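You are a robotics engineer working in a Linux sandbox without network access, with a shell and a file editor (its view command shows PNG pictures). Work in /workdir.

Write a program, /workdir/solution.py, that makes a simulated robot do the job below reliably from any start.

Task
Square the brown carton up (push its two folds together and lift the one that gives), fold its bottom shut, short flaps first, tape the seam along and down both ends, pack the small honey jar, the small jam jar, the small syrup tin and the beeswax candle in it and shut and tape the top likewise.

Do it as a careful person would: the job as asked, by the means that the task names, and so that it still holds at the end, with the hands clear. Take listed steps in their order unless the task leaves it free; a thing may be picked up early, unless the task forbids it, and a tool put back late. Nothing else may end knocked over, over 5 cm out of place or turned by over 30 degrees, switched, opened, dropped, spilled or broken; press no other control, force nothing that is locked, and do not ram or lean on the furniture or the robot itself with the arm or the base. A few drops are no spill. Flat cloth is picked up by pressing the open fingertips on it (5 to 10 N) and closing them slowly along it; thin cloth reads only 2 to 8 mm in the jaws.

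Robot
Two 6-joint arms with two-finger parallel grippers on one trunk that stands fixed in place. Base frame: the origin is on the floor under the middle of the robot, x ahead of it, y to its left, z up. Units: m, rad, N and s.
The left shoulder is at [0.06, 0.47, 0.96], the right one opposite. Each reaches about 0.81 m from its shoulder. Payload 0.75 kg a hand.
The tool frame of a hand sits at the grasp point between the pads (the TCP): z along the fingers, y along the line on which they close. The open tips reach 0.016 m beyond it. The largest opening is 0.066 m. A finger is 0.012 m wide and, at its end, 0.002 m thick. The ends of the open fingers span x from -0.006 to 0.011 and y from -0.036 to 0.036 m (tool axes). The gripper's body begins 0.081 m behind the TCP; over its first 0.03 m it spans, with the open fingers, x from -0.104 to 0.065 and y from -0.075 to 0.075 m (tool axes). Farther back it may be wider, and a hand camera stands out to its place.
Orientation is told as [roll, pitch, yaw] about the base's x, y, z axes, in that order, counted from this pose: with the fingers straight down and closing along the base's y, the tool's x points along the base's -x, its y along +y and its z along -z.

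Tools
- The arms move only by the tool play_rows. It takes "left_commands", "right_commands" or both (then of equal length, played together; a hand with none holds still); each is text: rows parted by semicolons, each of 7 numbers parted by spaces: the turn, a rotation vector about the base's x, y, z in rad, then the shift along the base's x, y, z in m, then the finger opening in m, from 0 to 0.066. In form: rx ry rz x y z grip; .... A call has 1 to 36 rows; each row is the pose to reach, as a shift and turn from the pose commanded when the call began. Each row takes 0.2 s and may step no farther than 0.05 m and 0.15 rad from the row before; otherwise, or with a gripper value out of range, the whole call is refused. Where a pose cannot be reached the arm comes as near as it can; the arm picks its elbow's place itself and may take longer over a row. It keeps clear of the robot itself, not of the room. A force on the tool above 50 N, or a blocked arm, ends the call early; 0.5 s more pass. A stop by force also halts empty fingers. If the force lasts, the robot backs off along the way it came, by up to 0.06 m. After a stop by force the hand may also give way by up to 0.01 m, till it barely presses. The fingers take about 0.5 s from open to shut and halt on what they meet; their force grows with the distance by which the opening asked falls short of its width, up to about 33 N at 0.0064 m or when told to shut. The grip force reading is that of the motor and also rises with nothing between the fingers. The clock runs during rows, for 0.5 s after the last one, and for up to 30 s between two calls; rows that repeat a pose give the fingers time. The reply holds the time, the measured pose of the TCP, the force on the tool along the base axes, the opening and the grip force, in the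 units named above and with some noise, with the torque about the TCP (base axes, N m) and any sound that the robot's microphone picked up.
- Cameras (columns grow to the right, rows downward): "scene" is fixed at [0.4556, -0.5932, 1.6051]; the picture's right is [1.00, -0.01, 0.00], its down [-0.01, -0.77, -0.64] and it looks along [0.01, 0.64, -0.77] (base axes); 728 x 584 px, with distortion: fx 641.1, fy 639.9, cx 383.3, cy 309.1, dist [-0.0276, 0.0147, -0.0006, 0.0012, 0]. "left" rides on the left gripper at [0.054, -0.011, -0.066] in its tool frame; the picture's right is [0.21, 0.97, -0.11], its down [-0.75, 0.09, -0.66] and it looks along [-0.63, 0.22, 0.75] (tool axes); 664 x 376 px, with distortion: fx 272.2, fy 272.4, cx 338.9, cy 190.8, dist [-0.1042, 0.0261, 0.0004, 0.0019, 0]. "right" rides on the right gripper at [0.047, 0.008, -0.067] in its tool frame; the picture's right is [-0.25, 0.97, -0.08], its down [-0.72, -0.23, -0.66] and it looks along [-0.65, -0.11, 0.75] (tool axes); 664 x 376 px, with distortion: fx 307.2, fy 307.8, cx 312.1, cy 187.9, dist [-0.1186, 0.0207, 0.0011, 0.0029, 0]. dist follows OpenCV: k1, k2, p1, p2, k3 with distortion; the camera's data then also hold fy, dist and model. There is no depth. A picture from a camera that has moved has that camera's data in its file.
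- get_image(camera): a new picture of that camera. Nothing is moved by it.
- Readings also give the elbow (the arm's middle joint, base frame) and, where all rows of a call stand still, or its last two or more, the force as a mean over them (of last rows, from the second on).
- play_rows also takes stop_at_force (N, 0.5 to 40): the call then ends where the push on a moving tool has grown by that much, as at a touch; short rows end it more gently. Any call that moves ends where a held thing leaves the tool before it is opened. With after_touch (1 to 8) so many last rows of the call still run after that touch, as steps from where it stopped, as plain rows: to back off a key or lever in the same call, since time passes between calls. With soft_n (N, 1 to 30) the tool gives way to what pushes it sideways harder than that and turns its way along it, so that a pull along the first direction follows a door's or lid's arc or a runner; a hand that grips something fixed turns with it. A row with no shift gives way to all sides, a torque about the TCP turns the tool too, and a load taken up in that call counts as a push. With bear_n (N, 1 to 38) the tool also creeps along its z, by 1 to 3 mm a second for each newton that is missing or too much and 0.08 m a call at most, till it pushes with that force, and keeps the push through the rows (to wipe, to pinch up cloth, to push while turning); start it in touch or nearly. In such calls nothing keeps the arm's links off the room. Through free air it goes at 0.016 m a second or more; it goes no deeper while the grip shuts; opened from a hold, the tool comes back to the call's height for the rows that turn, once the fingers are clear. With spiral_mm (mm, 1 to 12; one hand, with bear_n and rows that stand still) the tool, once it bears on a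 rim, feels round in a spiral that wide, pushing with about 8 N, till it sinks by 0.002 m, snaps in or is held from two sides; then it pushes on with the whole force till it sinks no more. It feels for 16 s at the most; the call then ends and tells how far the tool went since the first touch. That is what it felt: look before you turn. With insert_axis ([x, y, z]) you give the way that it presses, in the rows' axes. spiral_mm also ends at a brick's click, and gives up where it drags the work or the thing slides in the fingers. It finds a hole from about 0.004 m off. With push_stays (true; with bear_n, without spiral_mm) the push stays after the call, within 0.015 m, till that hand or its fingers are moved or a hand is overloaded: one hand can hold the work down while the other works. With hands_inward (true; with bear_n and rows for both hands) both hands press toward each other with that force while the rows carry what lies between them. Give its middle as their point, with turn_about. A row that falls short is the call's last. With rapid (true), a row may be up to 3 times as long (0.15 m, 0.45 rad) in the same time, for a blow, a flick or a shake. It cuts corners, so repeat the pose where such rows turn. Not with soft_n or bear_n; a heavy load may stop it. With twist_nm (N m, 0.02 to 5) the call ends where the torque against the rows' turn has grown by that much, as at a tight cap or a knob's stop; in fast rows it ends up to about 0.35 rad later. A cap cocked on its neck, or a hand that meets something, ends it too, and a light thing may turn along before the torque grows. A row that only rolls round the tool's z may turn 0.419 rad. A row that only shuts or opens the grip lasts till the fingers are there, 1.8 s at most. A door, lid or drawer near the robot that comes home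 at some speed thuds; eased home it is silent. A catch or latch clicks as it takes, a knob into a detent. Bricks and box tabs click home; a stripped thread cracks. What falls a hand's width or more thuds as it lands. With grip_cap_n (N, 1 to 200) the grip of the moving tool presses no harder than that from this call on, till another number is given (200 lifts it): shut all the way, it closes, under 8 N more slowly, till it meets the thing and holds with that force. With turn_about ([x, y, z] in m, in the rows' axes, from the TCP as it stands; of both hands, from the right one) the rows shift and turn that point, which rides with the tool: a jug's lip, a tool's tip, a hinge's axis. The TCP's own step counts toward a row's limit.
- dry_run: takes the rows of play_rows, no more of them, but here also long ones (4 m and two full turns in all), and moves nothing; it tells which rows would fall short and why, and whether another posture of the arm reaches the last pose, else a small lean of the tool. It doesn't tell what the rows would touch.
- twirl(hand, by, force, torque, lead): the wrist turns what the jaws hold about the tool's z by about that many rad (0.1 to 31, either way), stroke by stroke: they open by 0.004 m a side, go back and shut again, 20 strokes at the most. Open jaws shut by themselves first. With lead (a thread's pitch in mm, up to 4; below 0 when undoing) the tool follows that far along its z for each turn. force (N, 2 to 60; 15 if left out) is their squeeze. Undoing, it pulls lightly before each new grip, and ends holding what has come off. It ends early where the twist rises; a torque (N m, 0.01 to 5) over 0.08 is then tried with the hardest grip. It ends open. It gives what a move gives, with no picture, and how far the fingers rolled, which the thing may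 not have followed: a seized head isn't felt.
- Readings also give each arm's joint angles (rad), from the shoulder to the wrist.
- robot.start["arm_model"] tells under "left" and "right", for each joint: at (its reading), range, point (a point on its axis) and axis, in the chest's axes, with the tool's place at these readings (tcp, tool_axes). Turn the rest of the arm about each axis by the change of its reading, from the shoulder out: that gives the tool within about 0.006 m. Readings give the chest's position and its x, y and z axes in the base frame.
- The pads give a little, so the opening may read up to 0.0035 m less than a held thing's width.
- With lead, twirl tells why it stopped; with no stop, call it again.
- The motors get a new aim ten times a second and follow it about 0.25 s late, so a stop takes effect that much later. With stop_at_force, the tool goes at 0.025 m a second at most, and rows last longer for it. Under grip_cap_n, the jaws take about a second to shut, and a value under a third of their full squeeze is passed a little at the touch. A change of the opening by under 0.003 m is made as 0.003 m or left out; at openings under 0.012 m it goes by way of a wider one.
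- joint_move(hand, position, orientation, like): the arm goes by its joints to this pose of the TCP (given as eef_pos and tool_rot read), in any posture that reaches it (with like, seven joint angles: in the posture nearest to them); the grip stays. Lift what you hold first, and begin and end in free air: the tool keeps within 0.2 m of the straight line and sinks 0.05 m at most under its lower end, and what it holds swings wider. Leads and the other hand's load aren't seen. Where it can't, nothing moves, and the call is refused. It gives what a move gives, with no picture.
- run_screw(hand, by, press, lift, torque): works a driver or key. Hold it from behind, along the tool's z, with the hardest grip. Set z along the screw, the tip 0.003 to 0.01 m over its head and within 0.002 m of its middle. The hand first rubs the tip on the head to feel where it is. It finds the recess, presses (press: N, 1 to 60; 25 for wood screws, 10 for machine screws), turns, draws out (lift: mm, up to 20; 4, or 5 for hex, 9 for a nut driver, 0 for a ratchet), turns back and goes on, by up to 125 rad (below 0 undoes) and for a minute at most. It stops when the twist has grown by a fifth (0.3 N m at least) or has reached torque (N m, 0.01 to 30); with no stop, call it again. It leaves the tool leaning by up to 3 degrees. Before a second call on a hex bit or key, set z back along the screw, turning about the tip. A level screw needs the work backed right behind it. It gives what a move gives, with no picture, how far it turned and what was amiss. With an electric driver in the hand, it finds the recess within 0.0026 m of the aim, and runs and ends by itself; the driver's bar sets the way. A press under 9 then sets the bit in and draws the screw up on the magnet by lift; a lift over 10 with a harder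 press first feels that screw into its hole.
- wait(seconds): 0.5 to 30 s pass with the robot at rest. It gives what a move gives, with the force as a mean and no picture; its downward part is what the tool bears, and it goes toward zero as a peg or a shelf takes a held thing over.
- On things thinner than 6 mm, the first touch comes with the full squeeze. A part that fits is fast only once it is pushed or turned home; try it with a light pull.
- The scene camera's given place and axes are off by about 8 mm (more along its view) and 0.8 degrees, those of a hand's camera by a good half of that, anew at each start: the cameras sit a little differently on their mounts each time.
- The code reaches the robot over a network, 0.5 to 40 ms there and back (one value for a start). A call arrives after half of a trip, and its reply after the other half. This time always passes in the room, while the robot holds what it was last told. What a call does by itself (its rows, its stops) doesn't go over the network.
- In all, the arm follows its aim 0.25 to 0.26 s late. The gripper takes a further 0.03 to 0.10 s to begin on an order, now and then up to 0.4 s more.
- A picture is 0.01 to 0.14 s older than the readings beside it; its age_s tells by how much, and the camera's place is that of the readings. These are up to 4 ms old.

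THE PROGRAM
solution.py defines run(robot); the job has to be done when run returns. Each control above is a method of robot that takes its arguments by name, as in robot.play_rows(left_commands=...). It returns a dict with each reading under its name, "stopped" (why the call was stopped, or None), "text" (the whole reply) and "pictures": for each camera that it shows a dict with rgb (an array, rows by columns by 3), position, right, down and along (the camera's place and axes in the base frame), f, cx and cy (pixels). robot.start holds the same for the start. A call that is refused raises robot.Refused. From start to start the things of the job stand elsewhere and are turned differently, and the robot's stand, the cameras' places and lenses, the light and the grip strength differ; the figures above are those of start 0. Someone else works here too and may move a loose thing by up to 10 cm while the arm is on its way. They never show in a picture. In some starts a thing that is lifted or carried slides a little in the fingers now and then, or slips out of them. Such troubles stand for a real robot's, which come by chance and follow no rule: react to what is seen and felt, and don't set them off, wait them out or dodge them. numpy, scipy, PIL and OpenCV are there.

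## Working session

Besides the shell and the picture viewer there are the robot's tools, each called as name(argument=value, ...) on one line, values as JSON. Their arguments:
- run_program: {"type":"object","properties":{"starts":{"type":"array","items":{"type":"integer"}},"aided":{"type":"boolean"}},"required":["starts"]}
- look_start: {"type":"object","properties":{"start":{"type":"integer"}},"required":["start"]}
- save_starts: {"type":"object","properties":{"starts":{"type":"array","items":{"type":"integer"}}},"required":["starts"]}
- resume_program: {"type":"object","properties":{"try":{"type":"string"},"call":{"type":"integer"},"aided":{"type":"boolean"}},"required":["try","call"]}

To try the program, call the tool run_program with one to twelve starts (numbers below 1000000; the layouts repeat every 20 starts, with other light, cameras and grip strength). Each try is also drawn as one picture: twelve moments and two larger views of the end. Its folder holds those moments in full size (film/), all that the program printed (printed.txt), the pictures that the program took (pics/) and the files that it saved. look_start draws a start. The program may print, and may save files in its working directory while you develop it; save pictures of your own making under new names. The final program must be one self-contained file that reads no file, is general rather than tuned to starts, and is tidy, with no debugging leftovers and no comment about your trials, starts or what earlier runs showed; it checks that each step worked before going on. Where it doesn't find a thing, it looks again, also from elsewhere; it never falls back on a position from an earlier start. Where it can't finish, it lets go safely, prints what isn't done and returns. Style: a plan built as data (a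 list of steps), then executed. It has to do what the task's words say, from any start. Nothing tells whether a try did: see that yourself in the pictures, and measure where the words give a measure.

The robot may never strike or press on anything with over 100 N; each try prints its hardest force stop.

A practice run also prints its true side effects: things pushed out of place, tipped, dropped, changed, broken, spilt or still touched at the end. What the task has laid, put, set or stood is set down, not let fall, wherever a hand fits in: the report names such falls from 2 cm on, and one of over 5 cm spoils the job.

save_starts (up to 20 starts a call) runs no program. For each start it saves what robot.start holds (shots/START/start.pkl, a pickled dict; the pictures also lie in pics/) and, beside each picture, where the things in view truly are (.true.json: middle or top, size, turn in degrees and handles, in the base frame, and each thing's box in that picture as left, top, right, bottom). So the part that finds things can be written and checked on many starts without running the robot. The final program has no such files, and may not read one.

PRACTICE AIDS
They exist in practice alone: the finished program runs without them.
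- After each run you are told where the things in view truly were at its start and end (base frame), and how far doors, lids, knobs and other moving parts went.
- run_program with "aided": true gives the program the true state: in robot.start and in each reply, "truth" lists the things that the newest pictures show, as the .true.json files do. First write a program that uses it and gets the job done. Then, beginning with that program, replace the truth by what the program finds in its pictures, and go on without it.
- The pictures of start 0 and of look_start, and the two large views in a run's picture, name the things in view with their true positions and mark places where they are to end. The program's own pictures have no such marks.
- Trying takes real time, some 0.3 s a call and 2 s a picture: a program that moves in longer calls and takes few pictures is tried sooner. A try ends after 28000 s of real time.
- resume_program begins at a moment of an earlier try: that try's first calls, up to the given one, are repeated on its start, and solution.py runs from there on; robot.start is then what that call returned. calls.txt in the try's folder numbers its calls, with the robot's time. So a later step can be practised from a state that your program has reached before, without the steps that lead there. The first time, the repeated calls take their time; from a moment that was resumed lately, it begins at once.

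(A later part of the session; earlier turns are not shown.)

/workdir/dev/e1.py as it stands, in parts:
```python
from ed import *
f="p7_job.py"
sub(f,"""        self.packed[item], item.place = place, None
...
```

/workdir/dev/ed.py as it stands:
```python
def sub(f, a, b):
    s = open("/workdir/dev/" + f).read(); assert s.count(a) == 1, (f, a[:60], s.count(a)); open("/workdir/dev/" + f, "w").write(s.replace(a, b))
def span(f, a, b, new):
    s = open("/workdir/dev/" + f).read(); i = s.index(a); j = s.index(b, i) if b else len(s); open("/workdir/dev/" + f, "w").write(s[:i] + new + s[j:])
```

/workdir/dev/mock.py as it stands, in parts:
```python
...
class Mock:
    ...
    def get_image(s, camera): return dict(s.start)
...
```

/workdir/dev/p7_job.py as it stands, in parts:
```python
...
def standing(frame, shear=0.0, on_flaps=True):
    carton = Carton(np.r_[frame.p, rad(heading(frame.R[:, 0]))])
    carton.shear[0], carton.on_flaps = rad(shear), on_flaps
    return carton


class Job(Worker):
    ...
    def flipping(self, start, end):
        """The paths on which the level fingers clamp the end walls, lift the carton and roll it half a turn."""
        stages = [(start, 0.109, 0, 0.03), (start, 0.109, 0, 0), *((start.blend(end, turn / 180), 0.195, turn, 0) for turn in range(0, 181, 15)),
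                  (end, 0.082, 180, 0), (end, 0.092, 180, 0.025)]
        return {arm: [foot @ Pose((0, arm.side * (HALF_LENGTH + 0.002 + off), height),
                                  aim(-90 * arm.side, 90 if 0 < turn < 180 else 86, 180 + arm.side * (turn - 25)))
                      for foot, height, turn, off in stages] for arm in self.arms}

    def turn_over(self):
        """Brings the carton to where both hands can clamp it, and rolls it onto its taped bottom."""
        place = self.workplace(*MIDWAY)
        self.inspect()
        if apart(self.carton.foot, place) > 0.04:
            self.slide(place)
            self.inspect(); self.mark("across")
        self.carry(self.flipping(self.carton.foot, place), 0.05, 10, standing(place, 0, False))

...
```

```bash
cd /workdir/dev; PYTHONPATH=. python3 - <<'EOF'
from ed import sub
sub("p7_job.py", '''        """The paths on which the level fingers clamp the end walls, lift the carton and roll it half a turn."""
        stages = [(start, 0.109, 0, 0.03), (start, 0.109, 0, 0),''', '''        """The paths on which the level fingers clamp the end walls, lift the carton and roll it half a turn.

        They are shut and press just to the open side of its balance point, so if it swings between them, it swings bottom down.
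        """
        stages = [(start, 0.112, 0, 0.03), (start, 0.112, 0, 0),''')
sub("p7_job.py", "(end, 0.082, 180, 0), (end, 0.092, 180, 0.025)]", "(end, 0.079, 180, 0), (end, 0.089, 180, 0.025)]")
sub("p7_job.py", "place), 0.05, 10, standing(place, 0, False))", "place), 0.0, 10, standing(place, 0, False))")
EOF
./mkd flare
```

```text
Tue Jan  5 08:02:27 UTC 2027
```

resume_program(try="132_start955", call=220)

```text
start 955: the program ran to its end; ended at 504 s after 24 calls; force stops 0; side effects: none; picture: runs/137_start955/film.png
truly, at the start (base frame, m): brown carton middle [0.446, -0.018, 0.733], turned -98.0 degrees; small honey jar middle [0.365, -0.369, 0.765], turned -106.0 degrees; brown carton inside top [0.402, -0.012, 0.82], turned -98.0 degrees; small jam jar middle [0.65, 0.203, 0.762], turned -90.0 degrees; small syrup tin middle [0.668, -0.295, 0.767], turned -20.0 degrees; beeswax candle middle [0.512, 0.196, 0.761], turned -111.0 degrees; brown carton back wall middle [0.421, -0.186, 0.743], turned to 178.0 degrees (shut 90.0, open 0.0); brown carton back bottom flap middle [0.328, -0.173, 0.743], turned to 0.0 degrees (shut 90.0, open 0.0); brown carton back top flap middle [0.514, -0.2, 0.743], turned to 0.0 degrees (shut 90.0, open 0.0); brown carton front bottom flap middle [0.353, -0.005, 0.733], turned to 0.0 degrees (shut 90.0, open 0.0); brown carton left wall middle [0.451, 0.016, 0.74], turned to 2.0 degrees (shut 90.0, open 0.0); brown carton left bottom flap middle [0.362, 0.03, 0.74], turned to 0.0 degrees (shut 90.0, open 0.0); brown carton front top flap middle [0.539, -0.032, 0.733], turned to 0.0 degrees (shut 90.0, open 0.0); brown carton left top flap middle [0.54, 0.003, 0.74], turned to 0.0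 degrees (shut 90.0, open 0.0)
truly, at the end (base frame, m): brown carton middle [0.492, 0.011, 0.784], turned -85.0 degrees; small honey jar middle [0.313, -0.434, 0.765], turned -106.0 degrees; small jam jar middle [0.65, 0.203, 0.762], turned -90.0 degrees; small syrup tin middle [0.668, -0.295, 0.767], turned -20.0 degrees; beeswax candle middle [0.571, 0.256, 0.761], turned -111.0 degrees; brown carton left top flap middle [0.394, 0.121, 0.874], turned to 0.0 degrees (shut 90.0, open 0.0); brown carton right top flap middle [0.417, -0.121, 0.874], turned to 0.0 degrees (shut 90.0, open 0.0); brown carton back top flap middle [0.312, -0.012, 0.877], turned to -10.7 degrees (shut 90.0, open 0.0); brown carton left wall middle [0.394, 0.121, 0.784], turned to 87.8 degrees (shut 90.0, open 0.0); brown carton right wall middle [0.417, -0.121, 0.784], turned to 87.8 degrees (shut 90.0, open 0.0); brown carton back wall middle [0.32, -0.011, 0.784], turned to 92.2 degrees (shut 90.0, open 0.0); brown carton front top flap middle [0.5, 0.012, 0.877], turned to -10.7 degrees (shut 90.0, open 0.0); brown carton left bottom flap middle [0.4, 0.078, 0.737], turned to 89.9 degrees (shut 90.0, open 0.0); brown carton right bottom flap middle [0.412, -0.079, 0.737], turned to 89.9 degrees (shut 90.0, open 0.0); brown carton back bottom flap middle [0.363, -0.007, 0.733], turned to 90.2 degrees (shut 90.0, open 0.0); brown carton front bottom flap middle [0.449, 0.007, 0.733], turned to 90.2 degrees (shut 90.0, open 0.0)
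truly, parts that move: brown carton back wall turns from 90 (shut) to 0 (open) degrees: 178 at the start, 92.2 to 178 on the way, 92.2 at the end; brown carton back bottom flap turns from 90 (shut) to 0 (open) degrees: 0 at the start, 0 to 90.3 on the way, 90.2 at the end; brown carton back top flap turns from 90 (shut) to 0 (open) degrees: 0 at the start, -10.7 to 1.3 on the way, -10.7 at the end; brown carton front bottom flap turns from 90 (shut) to 0 (open) degrees: 0 at the start, 0 to 90.2 on the way, 90.2 at the end; brown carton left wall turns from 90 (shut) to 0 (open) degrees: 2 at the start, 2 to 87.8 on the way, 87.8 at the end; brown carton left bottom flap turns from 90 (shut) to 0 (open) degrees: 0 at the start, 0 to 90 on the way, 89.9 at the end; brown carton front top flap turns from 90 (shut) to 0 (open) degrees: 0 at the start, -10.7 to 0 on the way, -10.7 at the end; brown carton left top flap turns from 90 (shut) to 0 (open) degrees: 0 at the start, 0 to 0 on the way, 0 at the end
resumed 132_start955 across 0.0004
reached flare
```

```bash
cd /workdir/dev; grep -E "carry|track|TROUBLE" ../runs/137_start955/notes.txt | cut -c1-150; ./mkf; ./ck; mkdir -p old/v138; cp p[0-9]_*.py old/v138/; cp ../solution.py old/final_d.py; sed -n 1,30p ../solution.py
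```

```text
track moved1 (0,0,0) yaw0 sh-1/-1 fl(90,90,90,90)/(90,90,90,90)
carry:1802 L(2,124,-23) e(6,7,-1) F(-6,14,1) R(1,-124,-25) e(6,-7,-2) F(-3,-12,-2) 
carry:1804 L(2,125,27) e(6,7,-2) F(-7,12,8) R(-1,-123,26) e(4,-6,-4) F(-8,-12,6) 
track moved2 (-1,0,0) yaw-0 sh3/0 fl(-1,1,3,0)/(0,0,0,0)
track moved12 (0,-1,0) yaw6 sh3/3 fl(-9,0,-12,0)/(-11,1,-11,0)
2460 lines; longest [120, 120, 120, 120, 120]
unused []
undefined set()
['print(f"Could not {name}: {trouble}")', 'print("Not done: " + "; ".join(step.name for step in undone) if undone else "The']
"""Squares a flat carton up, folds and tapes its bottom, packs four things in it, and folds and tapes its top.

make_plan lists the steps with their checks; run carries them out and tries a failed one again.
"""

import collections
import contextlib
import copy
import heapq
import itertools
import math
from functools import partial

import cv2
import numpy as np
from scipy.spatial.transform import Rotation

X, Y, Z = np.eye(3)
DOWN = np.diag([-1.0, 1.0, -1.0])
HANDS = ("left", "right")
rad, deg = math.radians, math.degrees


class Trouble(Exception):
    """A step did not do what it should."""


# ---------------------------------------------------------------- geometry

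def vec(*values):
```

run_program(starts=[960,961,962,963,964,965,966,967,968,969])

```text
start 960: the program ran to its end; ended at 1039 s after 484 calls; force stops 0; side effects: none; picture: runs/138_start960/film.png
truly, at the start (base frame, m): brown carton middle [0.456, 0.081, 0.743], turned -80.0 degrees; small honey jar middle [0.403, 0.283, 0.775], turned 103.0 degrees; brown carton inside top [0.412, 0.073, 0.829], turned -80.0 degrees; small jam jar middle [0.425, -0.256, 0.772], turned 124.0 degrees; small syrup tin middle [0.517, 0.371, 0.776], turned 4.0 degrees; beeswax candle middle [0.571, -0.24, 0.769], turned -100.0 degrees; brown carton back bottom flap middle [0.392, -0.102, 0.753], turned to 0.0 degrees (shut 90.0, open 0.0); brown carton right bottom flap middle [0.402, -0.136, 0.746], turned to -0.0 degrees (shut 90.0, open 0.0); brown carton back wall middle [0.485, -0.087, 0.753], turned to 178.0 degrees (shut 90.0, open 0.0); brown carton front bottom flap middle [0.364, 0.065, 0.743], turned to 0.0 degrees (shut 90.0, open 0.0); brown carton right wall middle [0.491, -0.121, 0.746], turned to 2.0 degrees (shut 90.0, open 0.0); brown carton left bottom flap middle [0.362, 0.101, 0.75], turned to 0.0 degrees (shut 90.0, open 0.0); brown carton left wall middle [0.451, 0.116, 0.75], turned to 2.0 degrees (shut 90.0, open 0.0); brown carton back top flap middle [0.577, -0.071, 0.753], turned to 0.0 degrees (shut 90.0, open 0.0); brown carton right top flap middle [0.579, -0.106, 0.746], turned to -0.0 degrees (shut 90.0, open 0.0); brown carton left top flap middle [0.539, 0.131, 0.75], turned to 0.0 degrees (shut 90.0, open 0.0)
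truly, at the end (base frame, m): brown carton middle [0.474, -0.013, 0.793], turned -46.0 degrees; brown carton back wall middle [0.353, -0.138, 0.793], turned to 91.6 degrees (shut 90.0, open 0.0); brown carton back top flap middle [0.384, -0.108, 0.844], turned to 90.2 degrees (shut 90.0, open 0.0); brown carton right top flap middle [0.468, -0.133, 0.84], turned to 90.0 degrees (shut 90.0, open 0.0); brown carton right wall middle [0.499, -0.163, 0.793], turned to 88.4 degrees (shut 90.0, open 0.0)
truly, parts that move: brown carton back bottom flap turns from 90 (shut) to 0 (open) degrees: 0 at the start, -0.9 to 90.3 on the way, 90 at the end; brown carton right bottom flap turns from 90 (shut) to 0 (open) degrees: -0 at the start, -0 to 99.7 on the way, 89.7 at the end; brown carton back wall turns from 90 (shut) to 0 (open) degrees: 178 at the start, 83.9 to 178 on the way, 91.6 at the end; brown carton front bottom flap turns from 90 (shut) to 0 (open) degrees: 0 at the start, -0.1 to 90.3 on the way, 90 at the end; brown carton right wall turns from 90 (shut) to 0 (open) degrees: 2 at the start, 2 to 96.1 on the way, 88.4 at the end; brown carton left bottom flap turns from 90 (shut) to 0 (open) degrees: 0 at the start, 0 to 141.5 on the way, 89.7 at the end; brown carton left wall turns from 90 (shut) to 0 (open) degrees: 2 at the start, 2 to 96.1 on the way, 88.4 at the end; brown carton back top flap turns from 90 (shut) to 0 (open) degrees: 0 at the start, -10.9 to 90.3 on the way, 90.2 at the end
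The job is done.

start 961: the program ran to its end; ended at 1106 s after 518 calls; force stops 0; side effects: none; picture: runs/138_start961/film.png
truly, at the start (base frame, m): brown carton middle [0.487, 0.015, 0.733], turned -91.0 degrees; small honey jar middle [0.301, -0.303, 0.765], turned -161.0 degrees; brown carton inside top [0.443, 0.015, 0.819], turned -91.0 degrees; small jam jar middle [0.469, 0.222, 0.762], turned 89.0 degrees; small syrup tin middle [0.363, 0.241, 0.766], turned 18.0 degrees; beeswax candle middle [0.487, -0.315, 0.76], turned 67.0 degrees; brown carton back bottom flap middle [0.391, -0.154, 0.742], turned to 0.0 degrees (shut 90.0, open 0.0); brown carton back wall middle [0.485, -0.155, 0.742], turned to 178.0 degrees (shut 90.0, open 0.0); brown carton left bottom flap middle [0.398, 0.051, 0.74], turned to 0.0 degrees (shut 90.0, open 0.0); brown carton front bottom flap middle [0.394, 0.016, 0.733], turned to 0.0 degrees (shut 90.0, open 0.0); brown carton back top flap middle [0.579, -0.156, 0.742], turned to 0.0 degrees (shut 90.0, open 0.0); brown carton left wall middle [0.488, 0.05, 0.74], turned to 2.0 degrees (shut 90.0, open 0.0); brown carton front top flap middle [0.581, 0.013, 0.733], turned to 0.0 degrees (shut 90.0, open 0.0); brown carton left top flap middle [0.578, 0.049, 0.74], turned to 0.0 degrees (shut 90.0, open 0.0); red tape gun middle [0.509, -0.492, 0.76], turned -28.0 degrees; carton leaflet middle [0.748, 0.006, 0.864], turned -97.0 degrees
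truly, at the end (base frame, m): brown carton middle [0.461, -0.006, 0.783], turned -46.0 degrees; red tape gun middle [0.5, -0.489, 0.76], turned -28.0 degrees; brown carton back wall middle [0.34, -0.131, 0.783], turned to 92.3 degrees (shut 90.0, open 0.0); brown carton back top flap middle [0.371, -0.101, 0.834], turned to 90.2 degrees (shut 90.0, open 0.0); brown carton right top flap middle [0.454, -0.126, 0.83], turned to 90.0 degrees (shut 90.0, open 0.0); brown carton right wall middle [0.485, -0.156, 0.783], turned to 87.7 degrees (shut 90.0, open 0.0)
truly, parts that move: brown carton back bottom flap turns from 90 (shut) to 0 (open) degrees: 0 at the start, -1 to 90.3 on the way, 90 at the end; brown carton back wall turns from 90 (shut) to 0 (open) degrees: 178 at the start, 86.4 to 178 on the way, 92.3 at the end; brown carton left bottom flap turns from 90 (shut) to 0 (open) degrees: 0 at the start, 0 to 145.4 on the way, 89.7 at the end; brown carton front bottom flap turns from 90 (shut) to 0 (open) degrees: 0 at the start, -1.5 to 90.3 on the way, 90 at the end; brown carton back top flap turns from 90 (shut) to 0 (open) degrees: 0 at the start, -10.6 to 90.3 on the way, 90.2 at the end; brown carton left wall turns from 90 (shut) to 0 (open) degrees: 2 at the start, 2 to 93.6 on the way, 87.7 at the end; brown carton front top flap turns from 90 (shut) to 0 (open) degrees: 0 at the start, -10 to 90.3 on the way, 90.3 at the end; brown carton left top flap turns from 90 (shut) to 0 (open) degrees: 0 at the start, 0 to 148.7 on the way, 90 at the end
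Could not tape the bottom: the move was stopped in row 10 (right hand): the held thing left the tool; the commanded pose is now the measured one
The job is done.

start 962: the program ran to its end; ended at 1011 s after 461 calls; force stops 0; side effects: none; picture: runs/138_start962/film.png
truly, at the start (base frame, m): brown carton middle [0.409, 0.028, 0.732], turned -103.0 degrees; small honey jar middle [0.533, 0.169, 0.765], turned -66.0 degrees; brown carton inside top [0.365, 0.039, 0.819], turned -103.0 degrees; small jam jar middle [0.449, -0.395, 0.762], turned 15.0 degrees; small syrup tin middle [0.36, 0.229, 0.766], turned 24.0 degrees; beeswax candle middle [0.287, -0.338, 0.759], turned -17.0 degrees; brown carton left bottom flap middle [0.329, 0.083, 0.739], turned to 0.0 degrees (shut 90.0, open 0.0); brown carton left wall middle [0.417, 0.063, 0.739], turned to 2.0 degrees (shut 90.0, open 0.0); brown carton front bottom flap middle [0.317, 0.05, 0.732], turned to 0.0 degrees (shut 90.0, open 0.0); brown carton left top flap middle [0.504, 0.042, 0.739], turned to 0.0 degrees (shut 90.0, open 0.0); brown carton back wall middle [0.37, -0.137, 0.742], turned to 178.0 degrees (shut 90.0, open 0.0); brown carton back bottom flap middle [0.279, -0.116, 0.742], turned to 0.0 degrees (shut 90.0, open 0.0); brown carton right bottom flap middle [0.274, -0.151, 0.735], turned to -0.0 degrees (shut 90.0, open 0.0); brown carton front top flap middle [0.5, 0.007, 0.732], turned to 0.0 degrees (shut 90.0, open 0.0); brown carton back top flap middle [0.461, -0.158, 0.742], turned to 0.0 degrees (shut 90.0, open 0.0); brown carton right top flap middle [0.449, -0.192, 0.735], turned to -0.0 degrees (shut 90.0, open 0.0)
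truly, at the end (base frame, m): brown carton middle [0.419, -0.02, 0.783], turned -53.0 degrees; red tape gun middle [0.368, -0.526, 0.76], turned -56.0 degrees; brown carton right top flap middle [0.398, -0.136, 0.83], turned to 90.0 degrees (shut 90.0, open 0.0); brown carton right wall middle [0.424, -0.17, 0.783], turned to 89.3 degrees (shut 90.0, open 0.0); brown carton back top flap middle [0.316, -0.101, 0.834], turned to 90.2 degrees (shut 90.0, open 0.0); brown carton back wall middle [0.282, -0.127, 0.783], turned to 90.7 degrees (shut 90.0, open 0.0)
truly, parts that move: brown carton left bottom flap turns from 90 (shut) to 0 (open) degrees: 0 at the start, 0 to 149 on the way, 89.7 at the end; brown carton left wall turns from 90 (shut) to 0 (open) degrees: 2 at the start, 2 to 97.8 on the way, 89.3 at the end; brown carton front bottom flap turns from 90 (shut) to 0 (open) degrees: 0 at the start, -1.4 to 90.3 on the way, 90 at the end; brown carton left top flap turns from 90 (shut) to 0 (open) degrees: 0 at the start, 0 to 149.1 on the way, 90 at the end; brown carton back wall turns from 90 (shut) to 0 (open) degrees: 178 at the start, 82.2 to 178 on the way, 90.7 at the end; brown carton back bottom flap turns from 90 (shut) to 0 (open) degrees: 0 at the start, -1.2 to 90.3 on the way, 90 at the end; brown carton right bottom flap turns from 90 (shut) to 0 (open) degrees: -0 at the start, -0.6 to 98.8 on the way, 89.7 at the end; brown carton front top flap turns from 90 (shut) to 0 (open) degrees: 0 at the start, -11.3 to 90.3 on the way, 90.3 at the end
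The job is done.

start 963: the program ran to its end; ended at 663 s after 264 calls; force stops 0; side effects: none; picture: runs/138_start963/film.png
truly, at the start (base frame, m): brown carton middle [0.443, 0.155, 0.739], turned -91.0 degrees; small honey jar middle [0.548, -0.183, 0.772], turned 129.0 degrees; brown carton inside top [0.398, 0.155, 0.826], turned -91.0 degrees; small jam jar middle [0.333, 0.387, 0.769], turned -74.0 degrees; small syrup tin middle [0.559, 0.342, 0.773], turned 150.0 degrees; beeswax candle middle [0.485, -0.194, 0.767], turned 71.0 degrees; brown carton back bottom flap middle [0.346, -0.014, 0.749], turned to 0.0 degrees (shut 90.0, open 0.0); brown carton right bottom flap middle [0.35, -0.049, 0.742], turned to -0.0 degrees (shut 90.0, open 0.0); brown carton back wall middle [0.44, -0.015, 0.749], turned to 178.0 degrees (shut 90.0, open 0.0); brown carton right wall middle [0.44, -0.051, 0.742], turned to 2.0 degrees (shut 90.0, open 0.0); brown carton back top flap middle [0.534, -0.017, 0.749], turned to 0.0 degrees (shut 90.0, open 0.0); brown carton right top flap middle [0.53, -0.052, 0.742], turned to -0.0 degrees (shut 90.0, open 0.0); brown carton front bottom flap middle [0.349, 0.156, 0.739], turned to 0.0 degrees (shut 90.0, open 0.0); brown carton left bottom flap middle [0.354, 0.191, 0.746], turned to 0.0 degrees (shut 90.0, open 0.0); brown carton left wall middle [0.443, 0.19, 0.746], turned to 2.0 degrees (shut 90.0, open 0.0); brown carton front top flap middle [0.537, 0.153, 0.739], turned to 0.0 degrees (shut 90.0, open 0.0)
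truly, at the end (base frame, m): brown carton middle [0.31, 0.087, 0.874], turned -1.0 degrees; small honey jar middle [0.572, -0.422, 0.772], turned 129.0 degrees; brown carton inside top [0.311, 0.173, 0.919], turned -1.0 degrees; small syrup tin middle [0.56, 0.342, 0.773], turned 150.0 degrees; beeswax candle middle [0.48, -0.466, 0.767], turned 71.0 degrees; brown carton back bottom flap middle [0.315, 0.217, 0.925], turned to 89.9 degrees (shut 90.0, open 0.0); brown carton left bottom flap middle [0.234, 0.174, 0.921], turned to 89.7 degrees (shut 90.0, open 0.0); brown carton right bottom flap middle [0.391, 0.173, 0.921], turned to 89.7 degrees (shut 90.0, open 0.0); brown carton left wall middle [0.191, 0.176, 0.874], turned to 88.9 degrees (shut 90.0, open 0.0); brown carton front bottom flap middle [0.31, 0.13, 0.925], turned to 89.9 degrees (shut 90.0, open 0.0); brown carton right wall middle [0.435, 0.171, 0.874], turned to 88.9 degrees (shut 90.0, open 0.0); brown carton left top flap middle [0.192, 0.176, 0.784], turned to 1.2 degrees (shut 90.0, open 0.0); brown carton right top flap middle [0.434, 0.171, 0.784], turned to 0.2 degrees (shut 90.0, open 0.0); red tape gun middle [0.569, -0.311, 0.767], turned 29.0 degrees; brown carton front top flap middle [0.31, 0.087, 0.78], turned to 0.2 degrees (shut 90.0, open 0.0)
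truly, parts that move: brown carton back bottom flap turns from 90 (shut) to 0 (open) degrees: 0 at the start, -1.8 to 90.3 on the way, 89.9 at the end; brown carton right bottom flap turns from 90 (shut) to 0 (open) degrees: -0 at the start, -0 to 102.2 on the way, 89.7 at the end; brown carton back wall turns from 90 (shut) to 0 (open) degrees: 178 at the start, 81.9 to 178 on the way, 91.1 at the end; brown carton right wall turns from 90 (shut) to 0 (open) degrees: 2 at the start, 2 to 98.1 on the way, 88.9 at the end; brown carton back top flap turns from 90 (shut) to 0 (open) degrees: 0 at the start, -0.9 to 1.7 on the way, 0.6 at the end; brown carton right top flap turns from 90 (shut) to 0 (open) degrees: -0 at the start, -0 to 0.2 on the way, 0.2 at the end; brown carton front bottom flap turns from 90 (shut) to 0 (open) degrees: 0 at the start, -1.5 to 90.3 on the way, 89.9 at the end; brown carton left bottom flap turns from 90 (shut) to 0 (open) degrees: 0 at the start, 0 to 148.9 on the way, 89.7 at the end
Could not tape the bottom: the tape does not take on the seam
Could not tape the bottom: the carton is not to be seen as it should be
Could not tape the bottom: the carton is not to be seen as it should be
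Could not tape the bottom: the carton is not to be seen as it should be
Could not tape the bottom: the carton is not to be seen as it should be
Not done: tape the bottom; turn the carton over; bend the top's long flaps out; pack the honey jar; pack the jam jar; pack the syrup tin; pack the candle; fold the top's first short flap; fold the top's other flaps; tape the top; take the hands clear

start 964: the program ran to its end; ended at 1024 s after 477 calls; force stops 0; side effects: none; picture: runs/138_start964/film.png
truly, at the start (base frame, m): brown carton middle [0.47, 0.139, 0.745], turned -92.0 degrees; small honey jar middle [0.519, -0.234, 0.778], turned -9.0 degrees; brown carton inside top [0.426, 0.141, 0.832], turned -92.0 degrees; small jam jar middle [0.287, 0.295, 0.775], turned -81.0 degrees; small syrup tin middle [0.471, 0.38, 0.779], turned 126.0 degrees; beeswax candle middle [0.35, -0.257, 0.773], turned 48.0 degrees; brown carton back bottom flap middle [0.37, -0.027, 0.755], turned to 0.0 degrees (shut 90.0, open 0.0); brown carton back wall middle [0.464, -0.031, 0.755], turned to 178.0 degrees (shut 90.0, open 0.0); brown carton left bottom flap middle [0.382, 0.178, 0.752], turned to 0.0 degrees (shut 90.0, open 0.0); brown carton left wall middle [0.472, 0.174, 0.752], turned to 2.0 degrees (shut 90.0, open 0.0); brown carton front bottom flap middle [0.376, 0.143, 0.745], turned to 0.0 degrees (shut 90.0, open 0.0); brown carton back top flap middle [0.557, -0.034, 0.755], turned to 0.0 degrees (shut 90.0, open 0.0); brown carton left top flap middle [0.561, 0.171, 0.752], turned to 0.0 degrees (shut 90.0, open 0.0); brown carton front top flap middle [0.564, 0.135, 0.745], turned to 0.0 degrees (shut 90.0, open 0.0); red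 tape gun middle [0.482, -0.413, 0.773], turned 15.0 degrees
truly, at the end (base frame, m): brown carton middle [0.463, -0.01, 0.796], turned -46.0 degrees; red tape gun middle [0.473, -0.408, 0.773], turned 20.0 degrees; brown carton back wall middle [0.341, -0.134, 0.796], turned to 91.6 degrees (shut 90.0, open 0.0); brown carton back top flap middle [0.372, -0.104, 0.847], turned to 90.2 degrees (shut 90.0, open 0.0); brown carton right wall middle [0.487, -0.159, 0.796], turned to 88.4 degrees (shut 90.0, open 0.0)
truly, parts that move: brown carton back bottom flap turns from 90 (shut) to 0 (open) degrees: 0 at the start, -1.8 to 90.3 on the way, 90 at the end; brown carton back wall turns from 90 (shut) to 0 (open) degrees: 178 at the start, 83.8 to 178 on the way, 91.6 at the end; brown carton left bottom flap turns from 90 (shut) to 0 (open) degrees: 0 at the start, 0 to 140.6 on the way, 89.7 at the end; brown carton left wall turns from 90 (shut) to 0 (open) degrees: 2 at the start, 2 to 96.2 on the way, 88.4 at the end; brown carton front bottom flap turns from 90 (shut) to 0 (open) degrees: 0 at the start, -0.6 to 90.3 on the way, 90 at the end; brown carton back top flap turns from 90 (shut) to 0 (open) degrees: 0 at the start, -12 to 90.3 on the way, 90.2 at the end; brown carton left top flap turns from 90 (shut) to 0 (open) degrees: 0 at the start, 0 to 148.9 on the way, 90 at the end; brown carton front top flap turns from 90 (shut) to 0 (open) degrees: 0 at the start, -13.6 to 90.3 on the way, 90.3 at the end
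The job is done.

start 965: the program ran to its end; ended at 967 s after 454 calls; force stops 0; side effects: none; picture: runs/138_start965/film.png
truly, at the start (base frame, m): brown carton middle [0.454, -0.031, 0.742], turned -104.0 degrees; small honey jar middle [0.495, -0.432, 0.774], turned 9.0 degrees; brown carton inside top [0.411, -0.02, 0.829], turned -104.0 degrees; small jam jar middle [0.394, 0.175, 0.771], turned 138.0 degrees; small syrup tin middle [0.572, 0.195, 0.776], turned -62.0 degrees; beeswax candle middle [0.27, -0.387, 0.77], turned 114.0 degrees; brown carton left bottom flap middle [0.375, 0.025, 0.749], turned to 0.0 degrees (shut 90.0, open 0.0); brown carton front bottom flap middle [0.363, -0.008, 0.742], turned to 0.0 degrees (shut 90.0, open 0.0); brown carton left wall middle [0.463, 0.003, 0.749], turned to 2.0 degrees (shut 90.0, open 0.0); brown carton back wall middle [0.412, -0.196, 0.752], turned to 178.0 degrees (shut 90.0, open 0.0); brown carton back top flap middle [0.503, -0.218, 0.752], turned to 0.0 degrees (shut 90.0, open 0.0); brown carton back bottom flap middle [0.322, -0.173, 0.752], turned to 0.0 degrees (shut 90.0, open 0.0); brown carton left top flap middle [0.55, -0.019, 0.749], turned to 0.0 degrees (shut 90.0, open 0.0); red tape gun middle [0.395, -0.54, 0.769], turned -36.0 degrees; brown carton front top flap middle [0.545, -0.054, 0.742], turned to 0.0 degrees (shut 90.0, open 0.0); carton leaflet middle [0.754, -0.194, 0.873], turned -99.0 degrees
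truly, at the end (base frame, m): brown carton middle [0.457, -0.01, 0.792], turned -48.0 degrees; red tape gun middle [0.391, -0.538, 0.769], turned -36.0 degrees; brown carton back top flap middle [0.362, -0.099, 0.843], turned to 90.2 degrees (shut 90.0, open 0.0); brown carton back wall middle [0.33, -0.128, 0.792], turned to 91.3 degrees (shut 90.0, open 0.0); brown carton right top flap middle [0.445, -0.128, 0.839], turned to 90.0 degrees (shut 90.0, open 0.0); brown carton right wall middle [0.475, -0.16, 0.792], turned to 88.7 degrees (shut 90.0, open 0.0)
truly, parts that move: brown carton left bottom flap turns from 90 (shut) to 0 (open) degrees: 0 at the start, 0 to 145.9 on the way, 89.7 at the end; brown carton front bottom flap turns from 90 (shut) to 0 (open) degrees: 0 at the start, 0 to 90.3 on the way, 90 at the end; brown carton left wall turns from 90 (shut) to 0 (open) degrees: 2 at the start, 2 to 95.3 on the way, 88.7 at the end; brown carton back wall turns from 90 (shut) to 0 (open) degrees: 178 at the start, 84.7 to 178 on the way, 91.3 at the end; brown carton back top flap turns from 90 (shut) to 0 (open) degrees: 0 at the start, -10.9 to 90.3 on the way, 90.2 at the end; brown carton back bottom flap turns from 90 (shut) to 0 (open) degrees: 0 at the start, -0.9 to 90.3 on the way, 90 at the end; brown carton left top flap turns from 90 (shut) to 0 (open) degrees: 0 at the start, 0 to 148.3 on the way, 90 at the end; brown carton front top flap turns from 90 (shut) to 0 (open) degrees: 0 at the start, -12.3 to 90.3 on the way, 90.3 at the end
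The job is done.

start 966: the program ran to its end; ended at 1049 s after 493 calls; force stops 0; side effects: none; picture: runs/138_start966/film.png
truly, at the start (base frame, m): brown carton middle [0.445, 0.125, 0.74], turned -86.0 degrees; small honey jar middle [0.679, -0.189, 0.773], turned 143.0 degrees; brown carton inside top [0.4, 0.122, 0.827], turned -86.0 degrees; small jam jar middle [0.532, -0.221, 0.77], turned 24.0 degrees; small syrup tin middle [0.412, 0.323, 0.774], turned 88.0 degrees; beeswax candle middle [0.334, 0.426, 0.768], turned -19.0 degrees; brown carton back bottom flap middle [0.363, -0.051, 0.75], turned to 0.0 degrees (shut 90.0, open 0.0); brown carton back wall middle [0.457, -0.045, 0.75], turned to 178.0 degrees (shut 90.0, open 0.0); brown carton back top flap middle [0.55, -0.038, 0.75], turned to 0.0 degrees (shut 90.0, open 0.0); brown carton front bottom flap middle [0.351, 0.118, 0.74], turned to 0.0 degrees (shut 90.0, open 0.0); brown carton left bottom flap middle [0.352, 0.153, 0.747], turned to 0.0 degrees (shut 90.0, open 0.0); brown carton left wall middle [0.442, 0.16, 0.747], turned to 2.0 degrees (shut 90.0, open 0.0); brown carton front top flap middle [0.538, 0.131, 0.74], turned to 0.0 degrees (shut 90.0, open 0.0); brown carton left top flap middle [0.532, 0.166, 0.747], turned to 0.0 degrees (shut 90.0, open 0.0)
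truly, at the end (base frame, m): brown carton middle [0.465, -0.003, 0.791], turned -47.0 degrees; brown carton back wall middle [0.34, -0.124, 0.791], turned to 91.0 degrees (shut 90.0, open 0.0); brown carton back top flap middle [0.371, -0.095, 0.841], turned to 90.2 degrees (shut 90.0, open 0.0); brown carton right top flap middle [0.456, -0.121, 0.838], turned to 90.0 degrees (shut 90.0, open 0.0); red tape gun middle [0.58, -0.345, 0.768], turned -24.0 degrees; brown carton right wall middle [0.486, -0.153, 0.791], turned to 89.0 degrees (shut 90.0, open 0.0)
truly, parts that move: brown carton back bottom flap turns from 90 (shut) to 0 (open) degrees: 0 at the start, -0.9 to 90.3 on the way, 90 at the end; brown carton back wall turns from 90 (shut) to 0 (open) degrees: 178 at the start, 82.7 to 178 on the way, 91 at the end; brown carton back top flap turns from 90 (shut) to 0 (open) degrees: 0 at the start, -10.5 to 90.3 on the way, 90.2 at the end; brown carton front bottom flap turns from 90 (shut) to 0 (open) degrees: 0 at the start, 0 to 90.3 on the way, 90 at the end; brown carton left bottom flap turns from 90 (shut) to 0 (open) degrees: 0 at the start, 0 to 148.5 on the way, 89.7 at the end; brown carton left wall turns from 90 (shut) to 0 (open) degrees: 2 at the start, 2 to 97.3 on the way, 89 at the end; brown carton front top flap turns from 90 (shut) to 0 (open) degrees: 0 at the start, -13.5 to 90.3 on the way, 90.3 at the end; brown carton left top flap turns from 90 (shut) to 0 (open) degrees: 0 at the start, 0 to 149.1 on the way, 90 at the end
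The job is done.

start 967: the program ran to its end; ended at 1143 s after 544 calls; force stops 0; side effects: none; picture: runs/138_start967/film.png
truly, at the start (base frame, m): brown carton middle [0.435, 0.008, 0.743], turned -102.0 degrees; small honey jar middle [0.351, 0.247, 0.775], turned -174.0 degrees; brown carton inside top [0.392, 0.017, 0.829], turned -102.0 degrees; small jam jar middle [0.483, 0.26, 0.772], turned 170.0 degrees; small syrup tin middle [0.303, -0.389, 0.776], turned 125.0 degrees; beeswax candle middle [0.565, -0.293, 0.77], turned 32.0 degrees; brown carton left bottom flap middle [0.354, 0.061, 0.75], turned to 0.0 degrees (shut 90.0, open 0.0); brown carton left wall middle [0.442, 0.042, 0.75], turned to 2.0 degrees (shut 90.0, open 0.0); brown carton front bottom flap middle [0.343, 0.027, 0.743], turned to 0.0 degrees (shut 90.0, open 0.0); brown carton back bottom flap middle [0.308, -0.139, 0.752], turned to 0.0 degrees (shut 90.0, open 0.0); brown carton left top flap middle [0.53, 0.024, 0.75], turned to 0.0 degrees (shut 90.0, open 0.0); brown carton right bottom flap middle [0.305, -0.174, 0.746], turned to -0.0 degrees (shut 90.0, open 0.0); brown carton back wall middle [0.4, -0.158, 0.752], turned to 178.0 degrees (shut 90.0, open 0.0); brown carton front top flap middle [0.527, -0.011, 0.743], turned to 0.0 degrees (shut 90.0, open 0.0); brown carton back top flap middle [0.492, -0.178, 0.752], turned to 0.0 degrees (shut 90.0, open 0.0)
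truly, at the end (base frame, m): brown carton middle [0.489, 0.0, 0.793], turned -53.0 degrees; red tape gun middle [0.514, -0.472, 0.77], turned -64.0 degrees; brown carton right top flap middle [0.468, -0.118, 0.84], turned to 90.0 degrees (shut 90.0, open 0.0); brown carton back wall middle [0.355, -0.11, 0.793], turned to 92.3 degrees (shut 90.0, open 0.0); brown carton back top flap middle [0.389, -0.084, 0.844], turned to 90.2 degrees (shut 90.0, open 0.0); brown carton right wall middle [0.495, -0.152, 0.793], turned to 87.7 degrees (shut 90.0, open 0.0)
truly, parts that move: brown carton left bottom flap turns from 90 (shut) to 0 (open) degrees: 0 at the start, 0 to 140.7 on the way, 89.7 at the end; brown carton left wall turns from 90 (shut) to 0 (open) degrees: 2 at the start, 2 to 96.3 on the way, 87.7 at the end; brown carton front bottom flap turns from 90 (shut) to 0 (open) degrees: 0 at the start, -2 to 90.3 on the way, 90 at the end; brown carton back bottom flap turns from 90 (shut) to 0 (open) degrees: 0 at the start, -1 to 90.3 on the way, 90 at the end; brown carton left top flap turns from 90 (shut) to 0 (open) degrees: 0 at the start, 0 to 149.2 on the way, 90 at the end; brown carton right bottom flap turns from 90 (shut) to 0 (open) degrees: -0 at the start, -0 to 98.1 on the way, 89.7 at the end; brown carton back wall turns from 90 (shut) to 0 (open) degrees: 178 at the start, 83.7 to 178 on the way, 92.3 at the end; brown carton front top flap turns from 90 (shut) to 0 (open) degrees: 0 at the start, -11.9 to 90.3 on the way, 90.3 at the end
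Could not tape the top: the tape has gaps
The job is done.

start 968: the program ran to its end; ended at 1117 s after 561 calls; force stops 2, the hardest at 67 N; side effects: none; picture: runs/138_start968/film.png
truly, at the start (base frame, m): small honey jar middle [0.37, -0.324, 0.765], turned -25.0 degrees; brown carton inside top [0.41, 0.044, 0.82], turned -101.0 degrees; small jam jar middle [0.614, 0.293, 0.762], turned -13.0 degrees; small syrup tin middle [0.603, 0.22, 0.767], turned 33.0 degrees; beeswax candle middle [0.602, -0.31, 0.76], turned -23.0 degrees; brown carton back wall middle [0.422, -0.131, 0.743], turned to 178.0 degrees (shut 90.0, open 0.0); brown carton back bottom flap middle [0.329, -0.114, 0.743], turned to 0.0 degrees (shut 90.0, open 0.0); brown carton right bottom flap middle [0.327, -0.149, 0.736], turned to -0.0 degrees (shut 90.0, open 0.0); brown carton back top flap middle [0.514, -0.149, 0.743], turned to 0.0 degrees (shut 90.0, open 0.0); brown carton front bottom flap middle [0.361, 0.053, 0.733], turned to 0.0 degrees (shut 90.0, open 0.0); red tape gun middle [0.451, -0.45, 0.76], turned 31.0 degrees; brown carton left wall middle [0.46, 0.07, 0.74], turned to 2.0 degrees (shut 90.0, open 0.0); brown carton front top flap middle [0.546, 0.018, 0.733], turned to 0.0 degrees (shut 90.0, open 0.0); brown carton left bottom flap middle [0.372, 0.087, 0.74], turned to 0.0 degrees (shut 90.0, open 0.0); brown carton left top flap middle [0.548, 0.053, 0.74], turned to 0.0 degrees (shut 90.0, open 0.0)
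truly, at the end (base frame, m): brown carton middle [0.465, -0.005, 0.784], turned -47.0 degrees; red tape gun middle [0.446, -0.449, 0.76], turned 30.0 degrees; brown carton back wall middle [0.342, -0.127, 0.784], turned to 91.9 degrees (shut 90.0, open 0.0); brown carton back top flap middle [0.374, -0.097, 0.834], turned to 90.2 degrees (shut 90.0, open 0.0); brown carton right top flap middle [0.456, -0.124, 0.83], turned to 90.0 degrees (shut 90.0, open 0.0); brown carton right wall middle [0.487, -0.155, 0.784], turned to 88.1 degrees (shut 90.0, open 0.0)
truly, parts that move: brown carton back wall turns from 90 (shut) to 0 (open) degrees: 178 at the start, 76.3 to 178 on the way, 91.9 at the end; brown carton back bottom flap turns from 90 (shut) to 0 (open) degrees: 0 at the start, -1.6 to 90.3 on the way, 90 at the end; brown carton right bottom flap turns from 90 (shut) to 0 (open) degrees: -0 at the start, -0 to 103 on the way, 89.7 at the end; brown carton back top flap turns from 90 (shut) to 0 (open) degrees: 0 at the start, -12.1 to 90.3 on the way, 90.2 at the end; brown carton front bottom flap turns from 90 (shut) to 0 (open) degrees: 0 at the start, 0 to 90.3 on the way, 90 at the end; brown carton left wall turns from 90 (shut) to 0 (open) degrees: 2 at the start, 2 to 103.7 on the way, 88.1 at the end; brown carton front top flap turns from 90 (shut) to 0 (open) degrees: 0 at the start, -8.7 to 90.3 on the way, 90.3 at the end; brown carton left bottom flap turns from 90 (shut) to 0 (open) degrees: 0 at the start, 0 to 138.6 on the way, 89.7 at the end
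Could not square the carton up: the move was stopped in row 4 (right hand): the force on the tool passed its limit at 67 N (the readings are from after the stop); the commanded pose is now the measured one
Could not take the hands clear: the move was stopped in row 2 (right hand): the force on the tool passed its limit at 54 N (the readings are from after the stop); the commanded pose is now the measured one
Could not square the carton up: the move was stopped in row 7 (left hand): the held thing left the tool; the commanded pose is now the measured one
The job is done.

start 969: the program ran to its end; ended at 1016 s after 496 calls; force stops 0; side effects: none; picture: runs/138_start969/film.png
truly, at the start (base frame, m): brown carton middle [0.429, 0.01, 0.743], turned -112.0 degrees; small honey jar middle [0.387, 0.233, 0.775], turned -74.0 degrees; brown carton inside top [0.387, 0.027, 0.829], turned -112.0 degrees; small jam jar middle [0.466, 0.24, 0.772], turned -72.0 degrees; small syrup tin middle [0.367, -0.34, 0.776], turned -41.0 degrees; beeswax candle middle [0.488, -0.382, 0.771], turned 66.0 degrees; brown carton back wall middle [0.364, -0.147, 0.752], turned to 178.0 degrees (shut 90.0, open 0.0); brown carton left bottom flap middle [0.359, 0.077, 0.749], turned to 0.0 degrees (shut 90.0, open 0.0); brown carton back bottom flap middle [0.277, -0.111, 0.752], turned to 0.0 degrees (shut 90.0, open 0.0); brown carton front bottom flap middle [0.342, 0.046, 0.743], turned to 0.0 degrees (shut 90.0, open 0.0); brown carton left wall middle [0.442, 0.042, 0.749], turned to 2.0 degrees (shut 90.0, open 0.0); brown carton back top flap middle [0.451, -0.183, 0.752], turned to 0.0 degrees (shut 90.0, open 0.0); brown carton left top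 flap middle [0.525, 0.008, 0.749], turned to 0.0 degrees (shut 90.0, open 0.0); brown carton front top flap middle [0.515, -0.026, 0.743], turned to 0.0 degrees (shut 90.0, open 0.0)
truly, at the end (base frame, m): brown carton middle [0.426, -0.014, 0.793], turned -50.0 degrees; red tape gun middle [0.477, -0.526, 0.77], turned -54.0 degrees; brown carton right top flap middle [0.411, -0.133, 0.84], turned to 90.0 degrees (shut 90.0, open 0.0); brown carton back top flap middle [0.33, -0.103, 0.844], turned to 90.2 degrees (shut 90.0, open 0.0); brown carton back wall middle [0.297, -0.131, 0.793], turned to 91.9 degrees (shut 90.0, open 0.0); brown carton right wall middle [0.44, -0.166, 0.793], turned to 88.1 degrees (shut 90.0, open 0.0)
truly, parts that move: brown carton back wall turns from 90 (shut) to 0 (open) degrees: 178 at the start, 84.7 to 178 on the way, 91.9 at the end; brown carton left bottom flap turns from 90 (shut) to 0 (open) degrees: 0 at the start, 0 to 138.7 on the way, 89.7 at the end; brown carton back bottom flap turns from 90 (shut) to 0 (open) degrees: 0 at the start, -2 to 90.3 on the way, 90 at the end; brown carton front bottom flap turns from 90 (shut) to 0 (open) degrees: 0 at the start, 0 to 90.3 on the way, 90 at the end; brown carton left wall turns from 90 (shut) to 0 (open) degrees: 2 at the start, 2 to 95.3 on the way, 88.1 at the end; brown carton back top flap turns from 90 (shut) to 0 (open) degrees: 0 at the start, -10.8 to 90.3 on the way, 90.2 at the end; brown carton left top flap turns from 90 (shut) to 0 (open) degrees: 0 at the start, 0 to 149 on the way, 90 at the end; brown carton front top flap turns from 90 (shut) to 0 (open) degrees: 0 at the start, -10.5 to 90.3 on the way, 90.3 at the end
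Could not pack the honey jar: the move was stopped in row 5 (left hand): the held thing left the tool; the commanded pose is now the measured one
The job is done.
```

View /workdir/runs/138_start963/film.png

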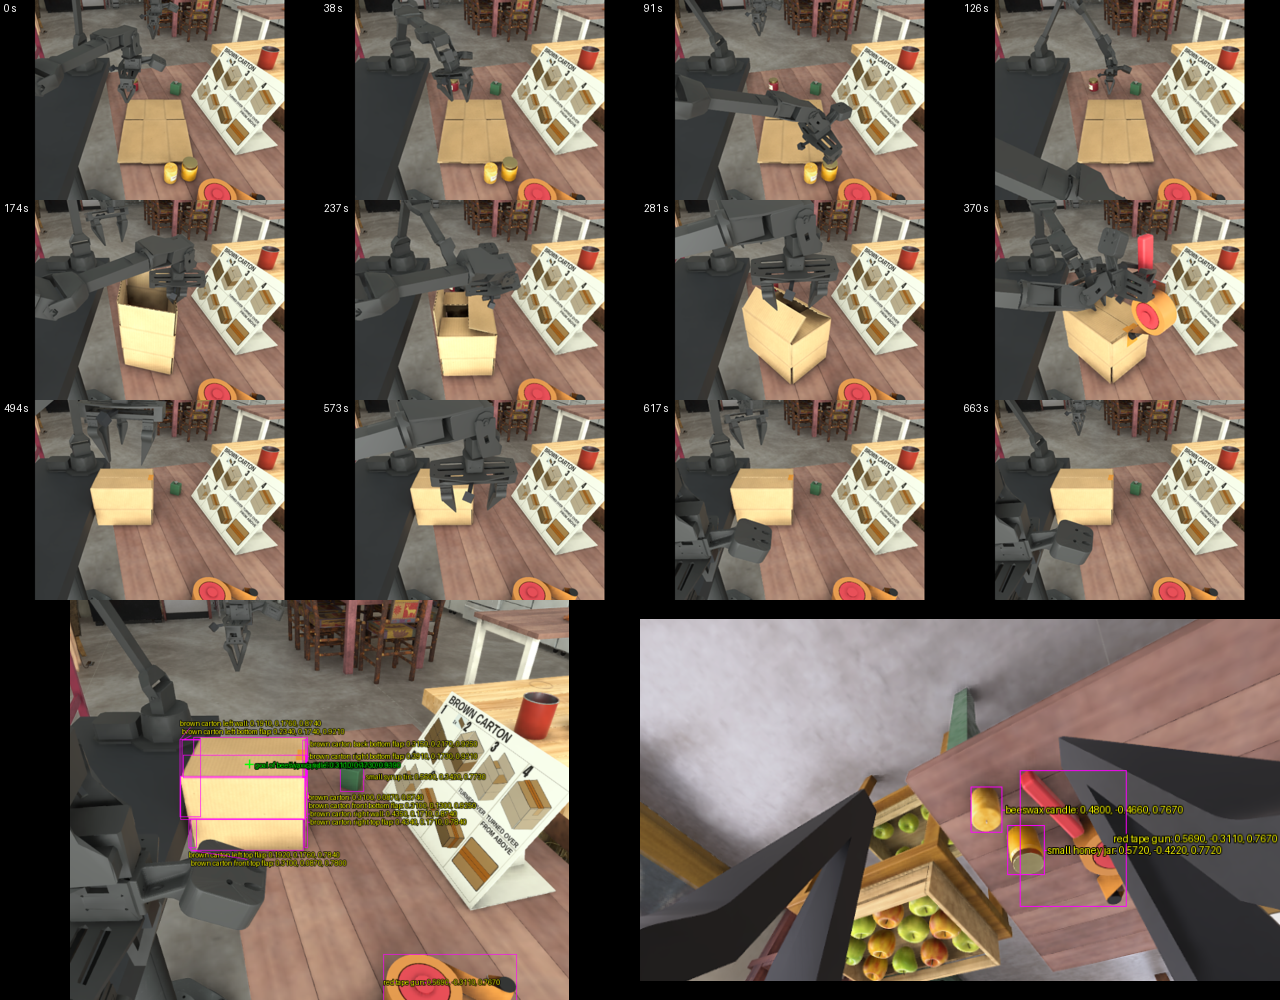

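```bash
cd /workdir/dev; ls ../runs/138_start963 ../runs/138_start963/film; ls ../runs/138_start963/pics/*.png | xargs -n1 basename | tr '\n' ' ' | sed 's/.png//g' | cut -c700-; awk '{printf "%s:%s:%s ", $1, $2, substr($4,1,1)}' ../runs/138_start963/calls.txt | cut -c1500-2900
```

```text
../runs/138_start963:
calls.txt
film
film.png
pics
printed.txt
solution.py

../runs/138_start963/film:
00_0s.png
01_38s.png
02_91s.png
03_126s.png
04_174s.png
05_237s.png
06_281s.png
07_370s.png
08_494s.png
09_573s.png
10_617s.png
11_663s.png
ene 276_left 278_right 279_scene 286_left 288_right 289_scene 290_left 292_right 293_scene 
.7:g 142:267.4:p 143:270.1:p 144:273.3:p 145:275.2:p 146:276.1:p 147:276.1:g 148:280.7:p 149:280.8:g 150:280.8:g 151:284.7:p 152:292.2:p 153:292.3:g 154:292.3:g 155:294.1:p 156:297.0:p 157:297.9:p 158:301.4:p 159:309.2:p 160:310.7:p 161:312.1:j 162:314.7:p 163:314.7:g 164:314.7:g 165:320.8:p 166:325.0:p 167:328.7:p 168:329.4:p 169:330.2:p 170:330.9:p 171:332.1:p 172:337.6:p 173:341.3:p 174:344.7:p 175:346.6:p 176:347.9:p 177:348.9:p 178:350.2:p 179:351.5:p 180:358.5:p 181:360.4:p 182:363.7:p 183:367.6:p 184:369.6:p 185:372.5:p 186:376.4:p 187:384.2:p 188:384.9:p 189:392.8:p 190:394.3:p 191:396.2:p 192:403.6:p 193:411.4:p 194:412.9:p 195:414.8:p 196:422.2:p 197:430.0:p 198:431.7:p 199:433.6:p 200:441.0:p 201:441.8:p 202:445.6:p 203:446.3:p 204:452.3:p 205:453.7:j 206:461.4:p 207:463.2:p 208:466.5:p 209:467.2:p 210:469.2:p 211:471.3:p 212:475.9:p 213:478.4:p 214:478.4:g 215:481.6:p 216:481.6:g 217:481.6:g 218:491.9:g 219:493.5:p 220:493.5:g 221:493.5:g 222:514.9:p 223:517.6:p 224:518.3:p 225:521.1:p 226:523.6:p 227:523.7:g 228:527.0:p 229:527.0:g 230:527.1:g 231:537.3:g 232:538.8:p 233:538.8:g 234:538.9:g 235:560.6:p 236:563.3:p 237:564.1:p 238:566.8:p 239:569.4:p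 240:569.4:g 241:572.8:p 242:572.8:g 243:572.8:g 244:583.4:g 245:584.9:p 246:585.0:g 247:585.0:g 248:607.9:p 249:610.4:p 250:611.1:p 251:613.9:p 252:616.6:p 253:616.6:g 254:620.0:p 255:620.0:g 256:620.0:g 257:630.7:g 258:
```

```bash
cd /workdir/dev; cat > ../solution.py <<'EOF'
def run(robot):
    s = robot.start
    print(s["text"][-400:] if "heard" in s["text"] else "", s["right_contact_force"], s["right_grip_width"], s["right_gripper_force"], s["right_eef_pos"], s["left_eef_pos"])
    for c in ("scene", "left", "right"): robot.get_image(camera=c)
EOF
```

```text
(no output)
```

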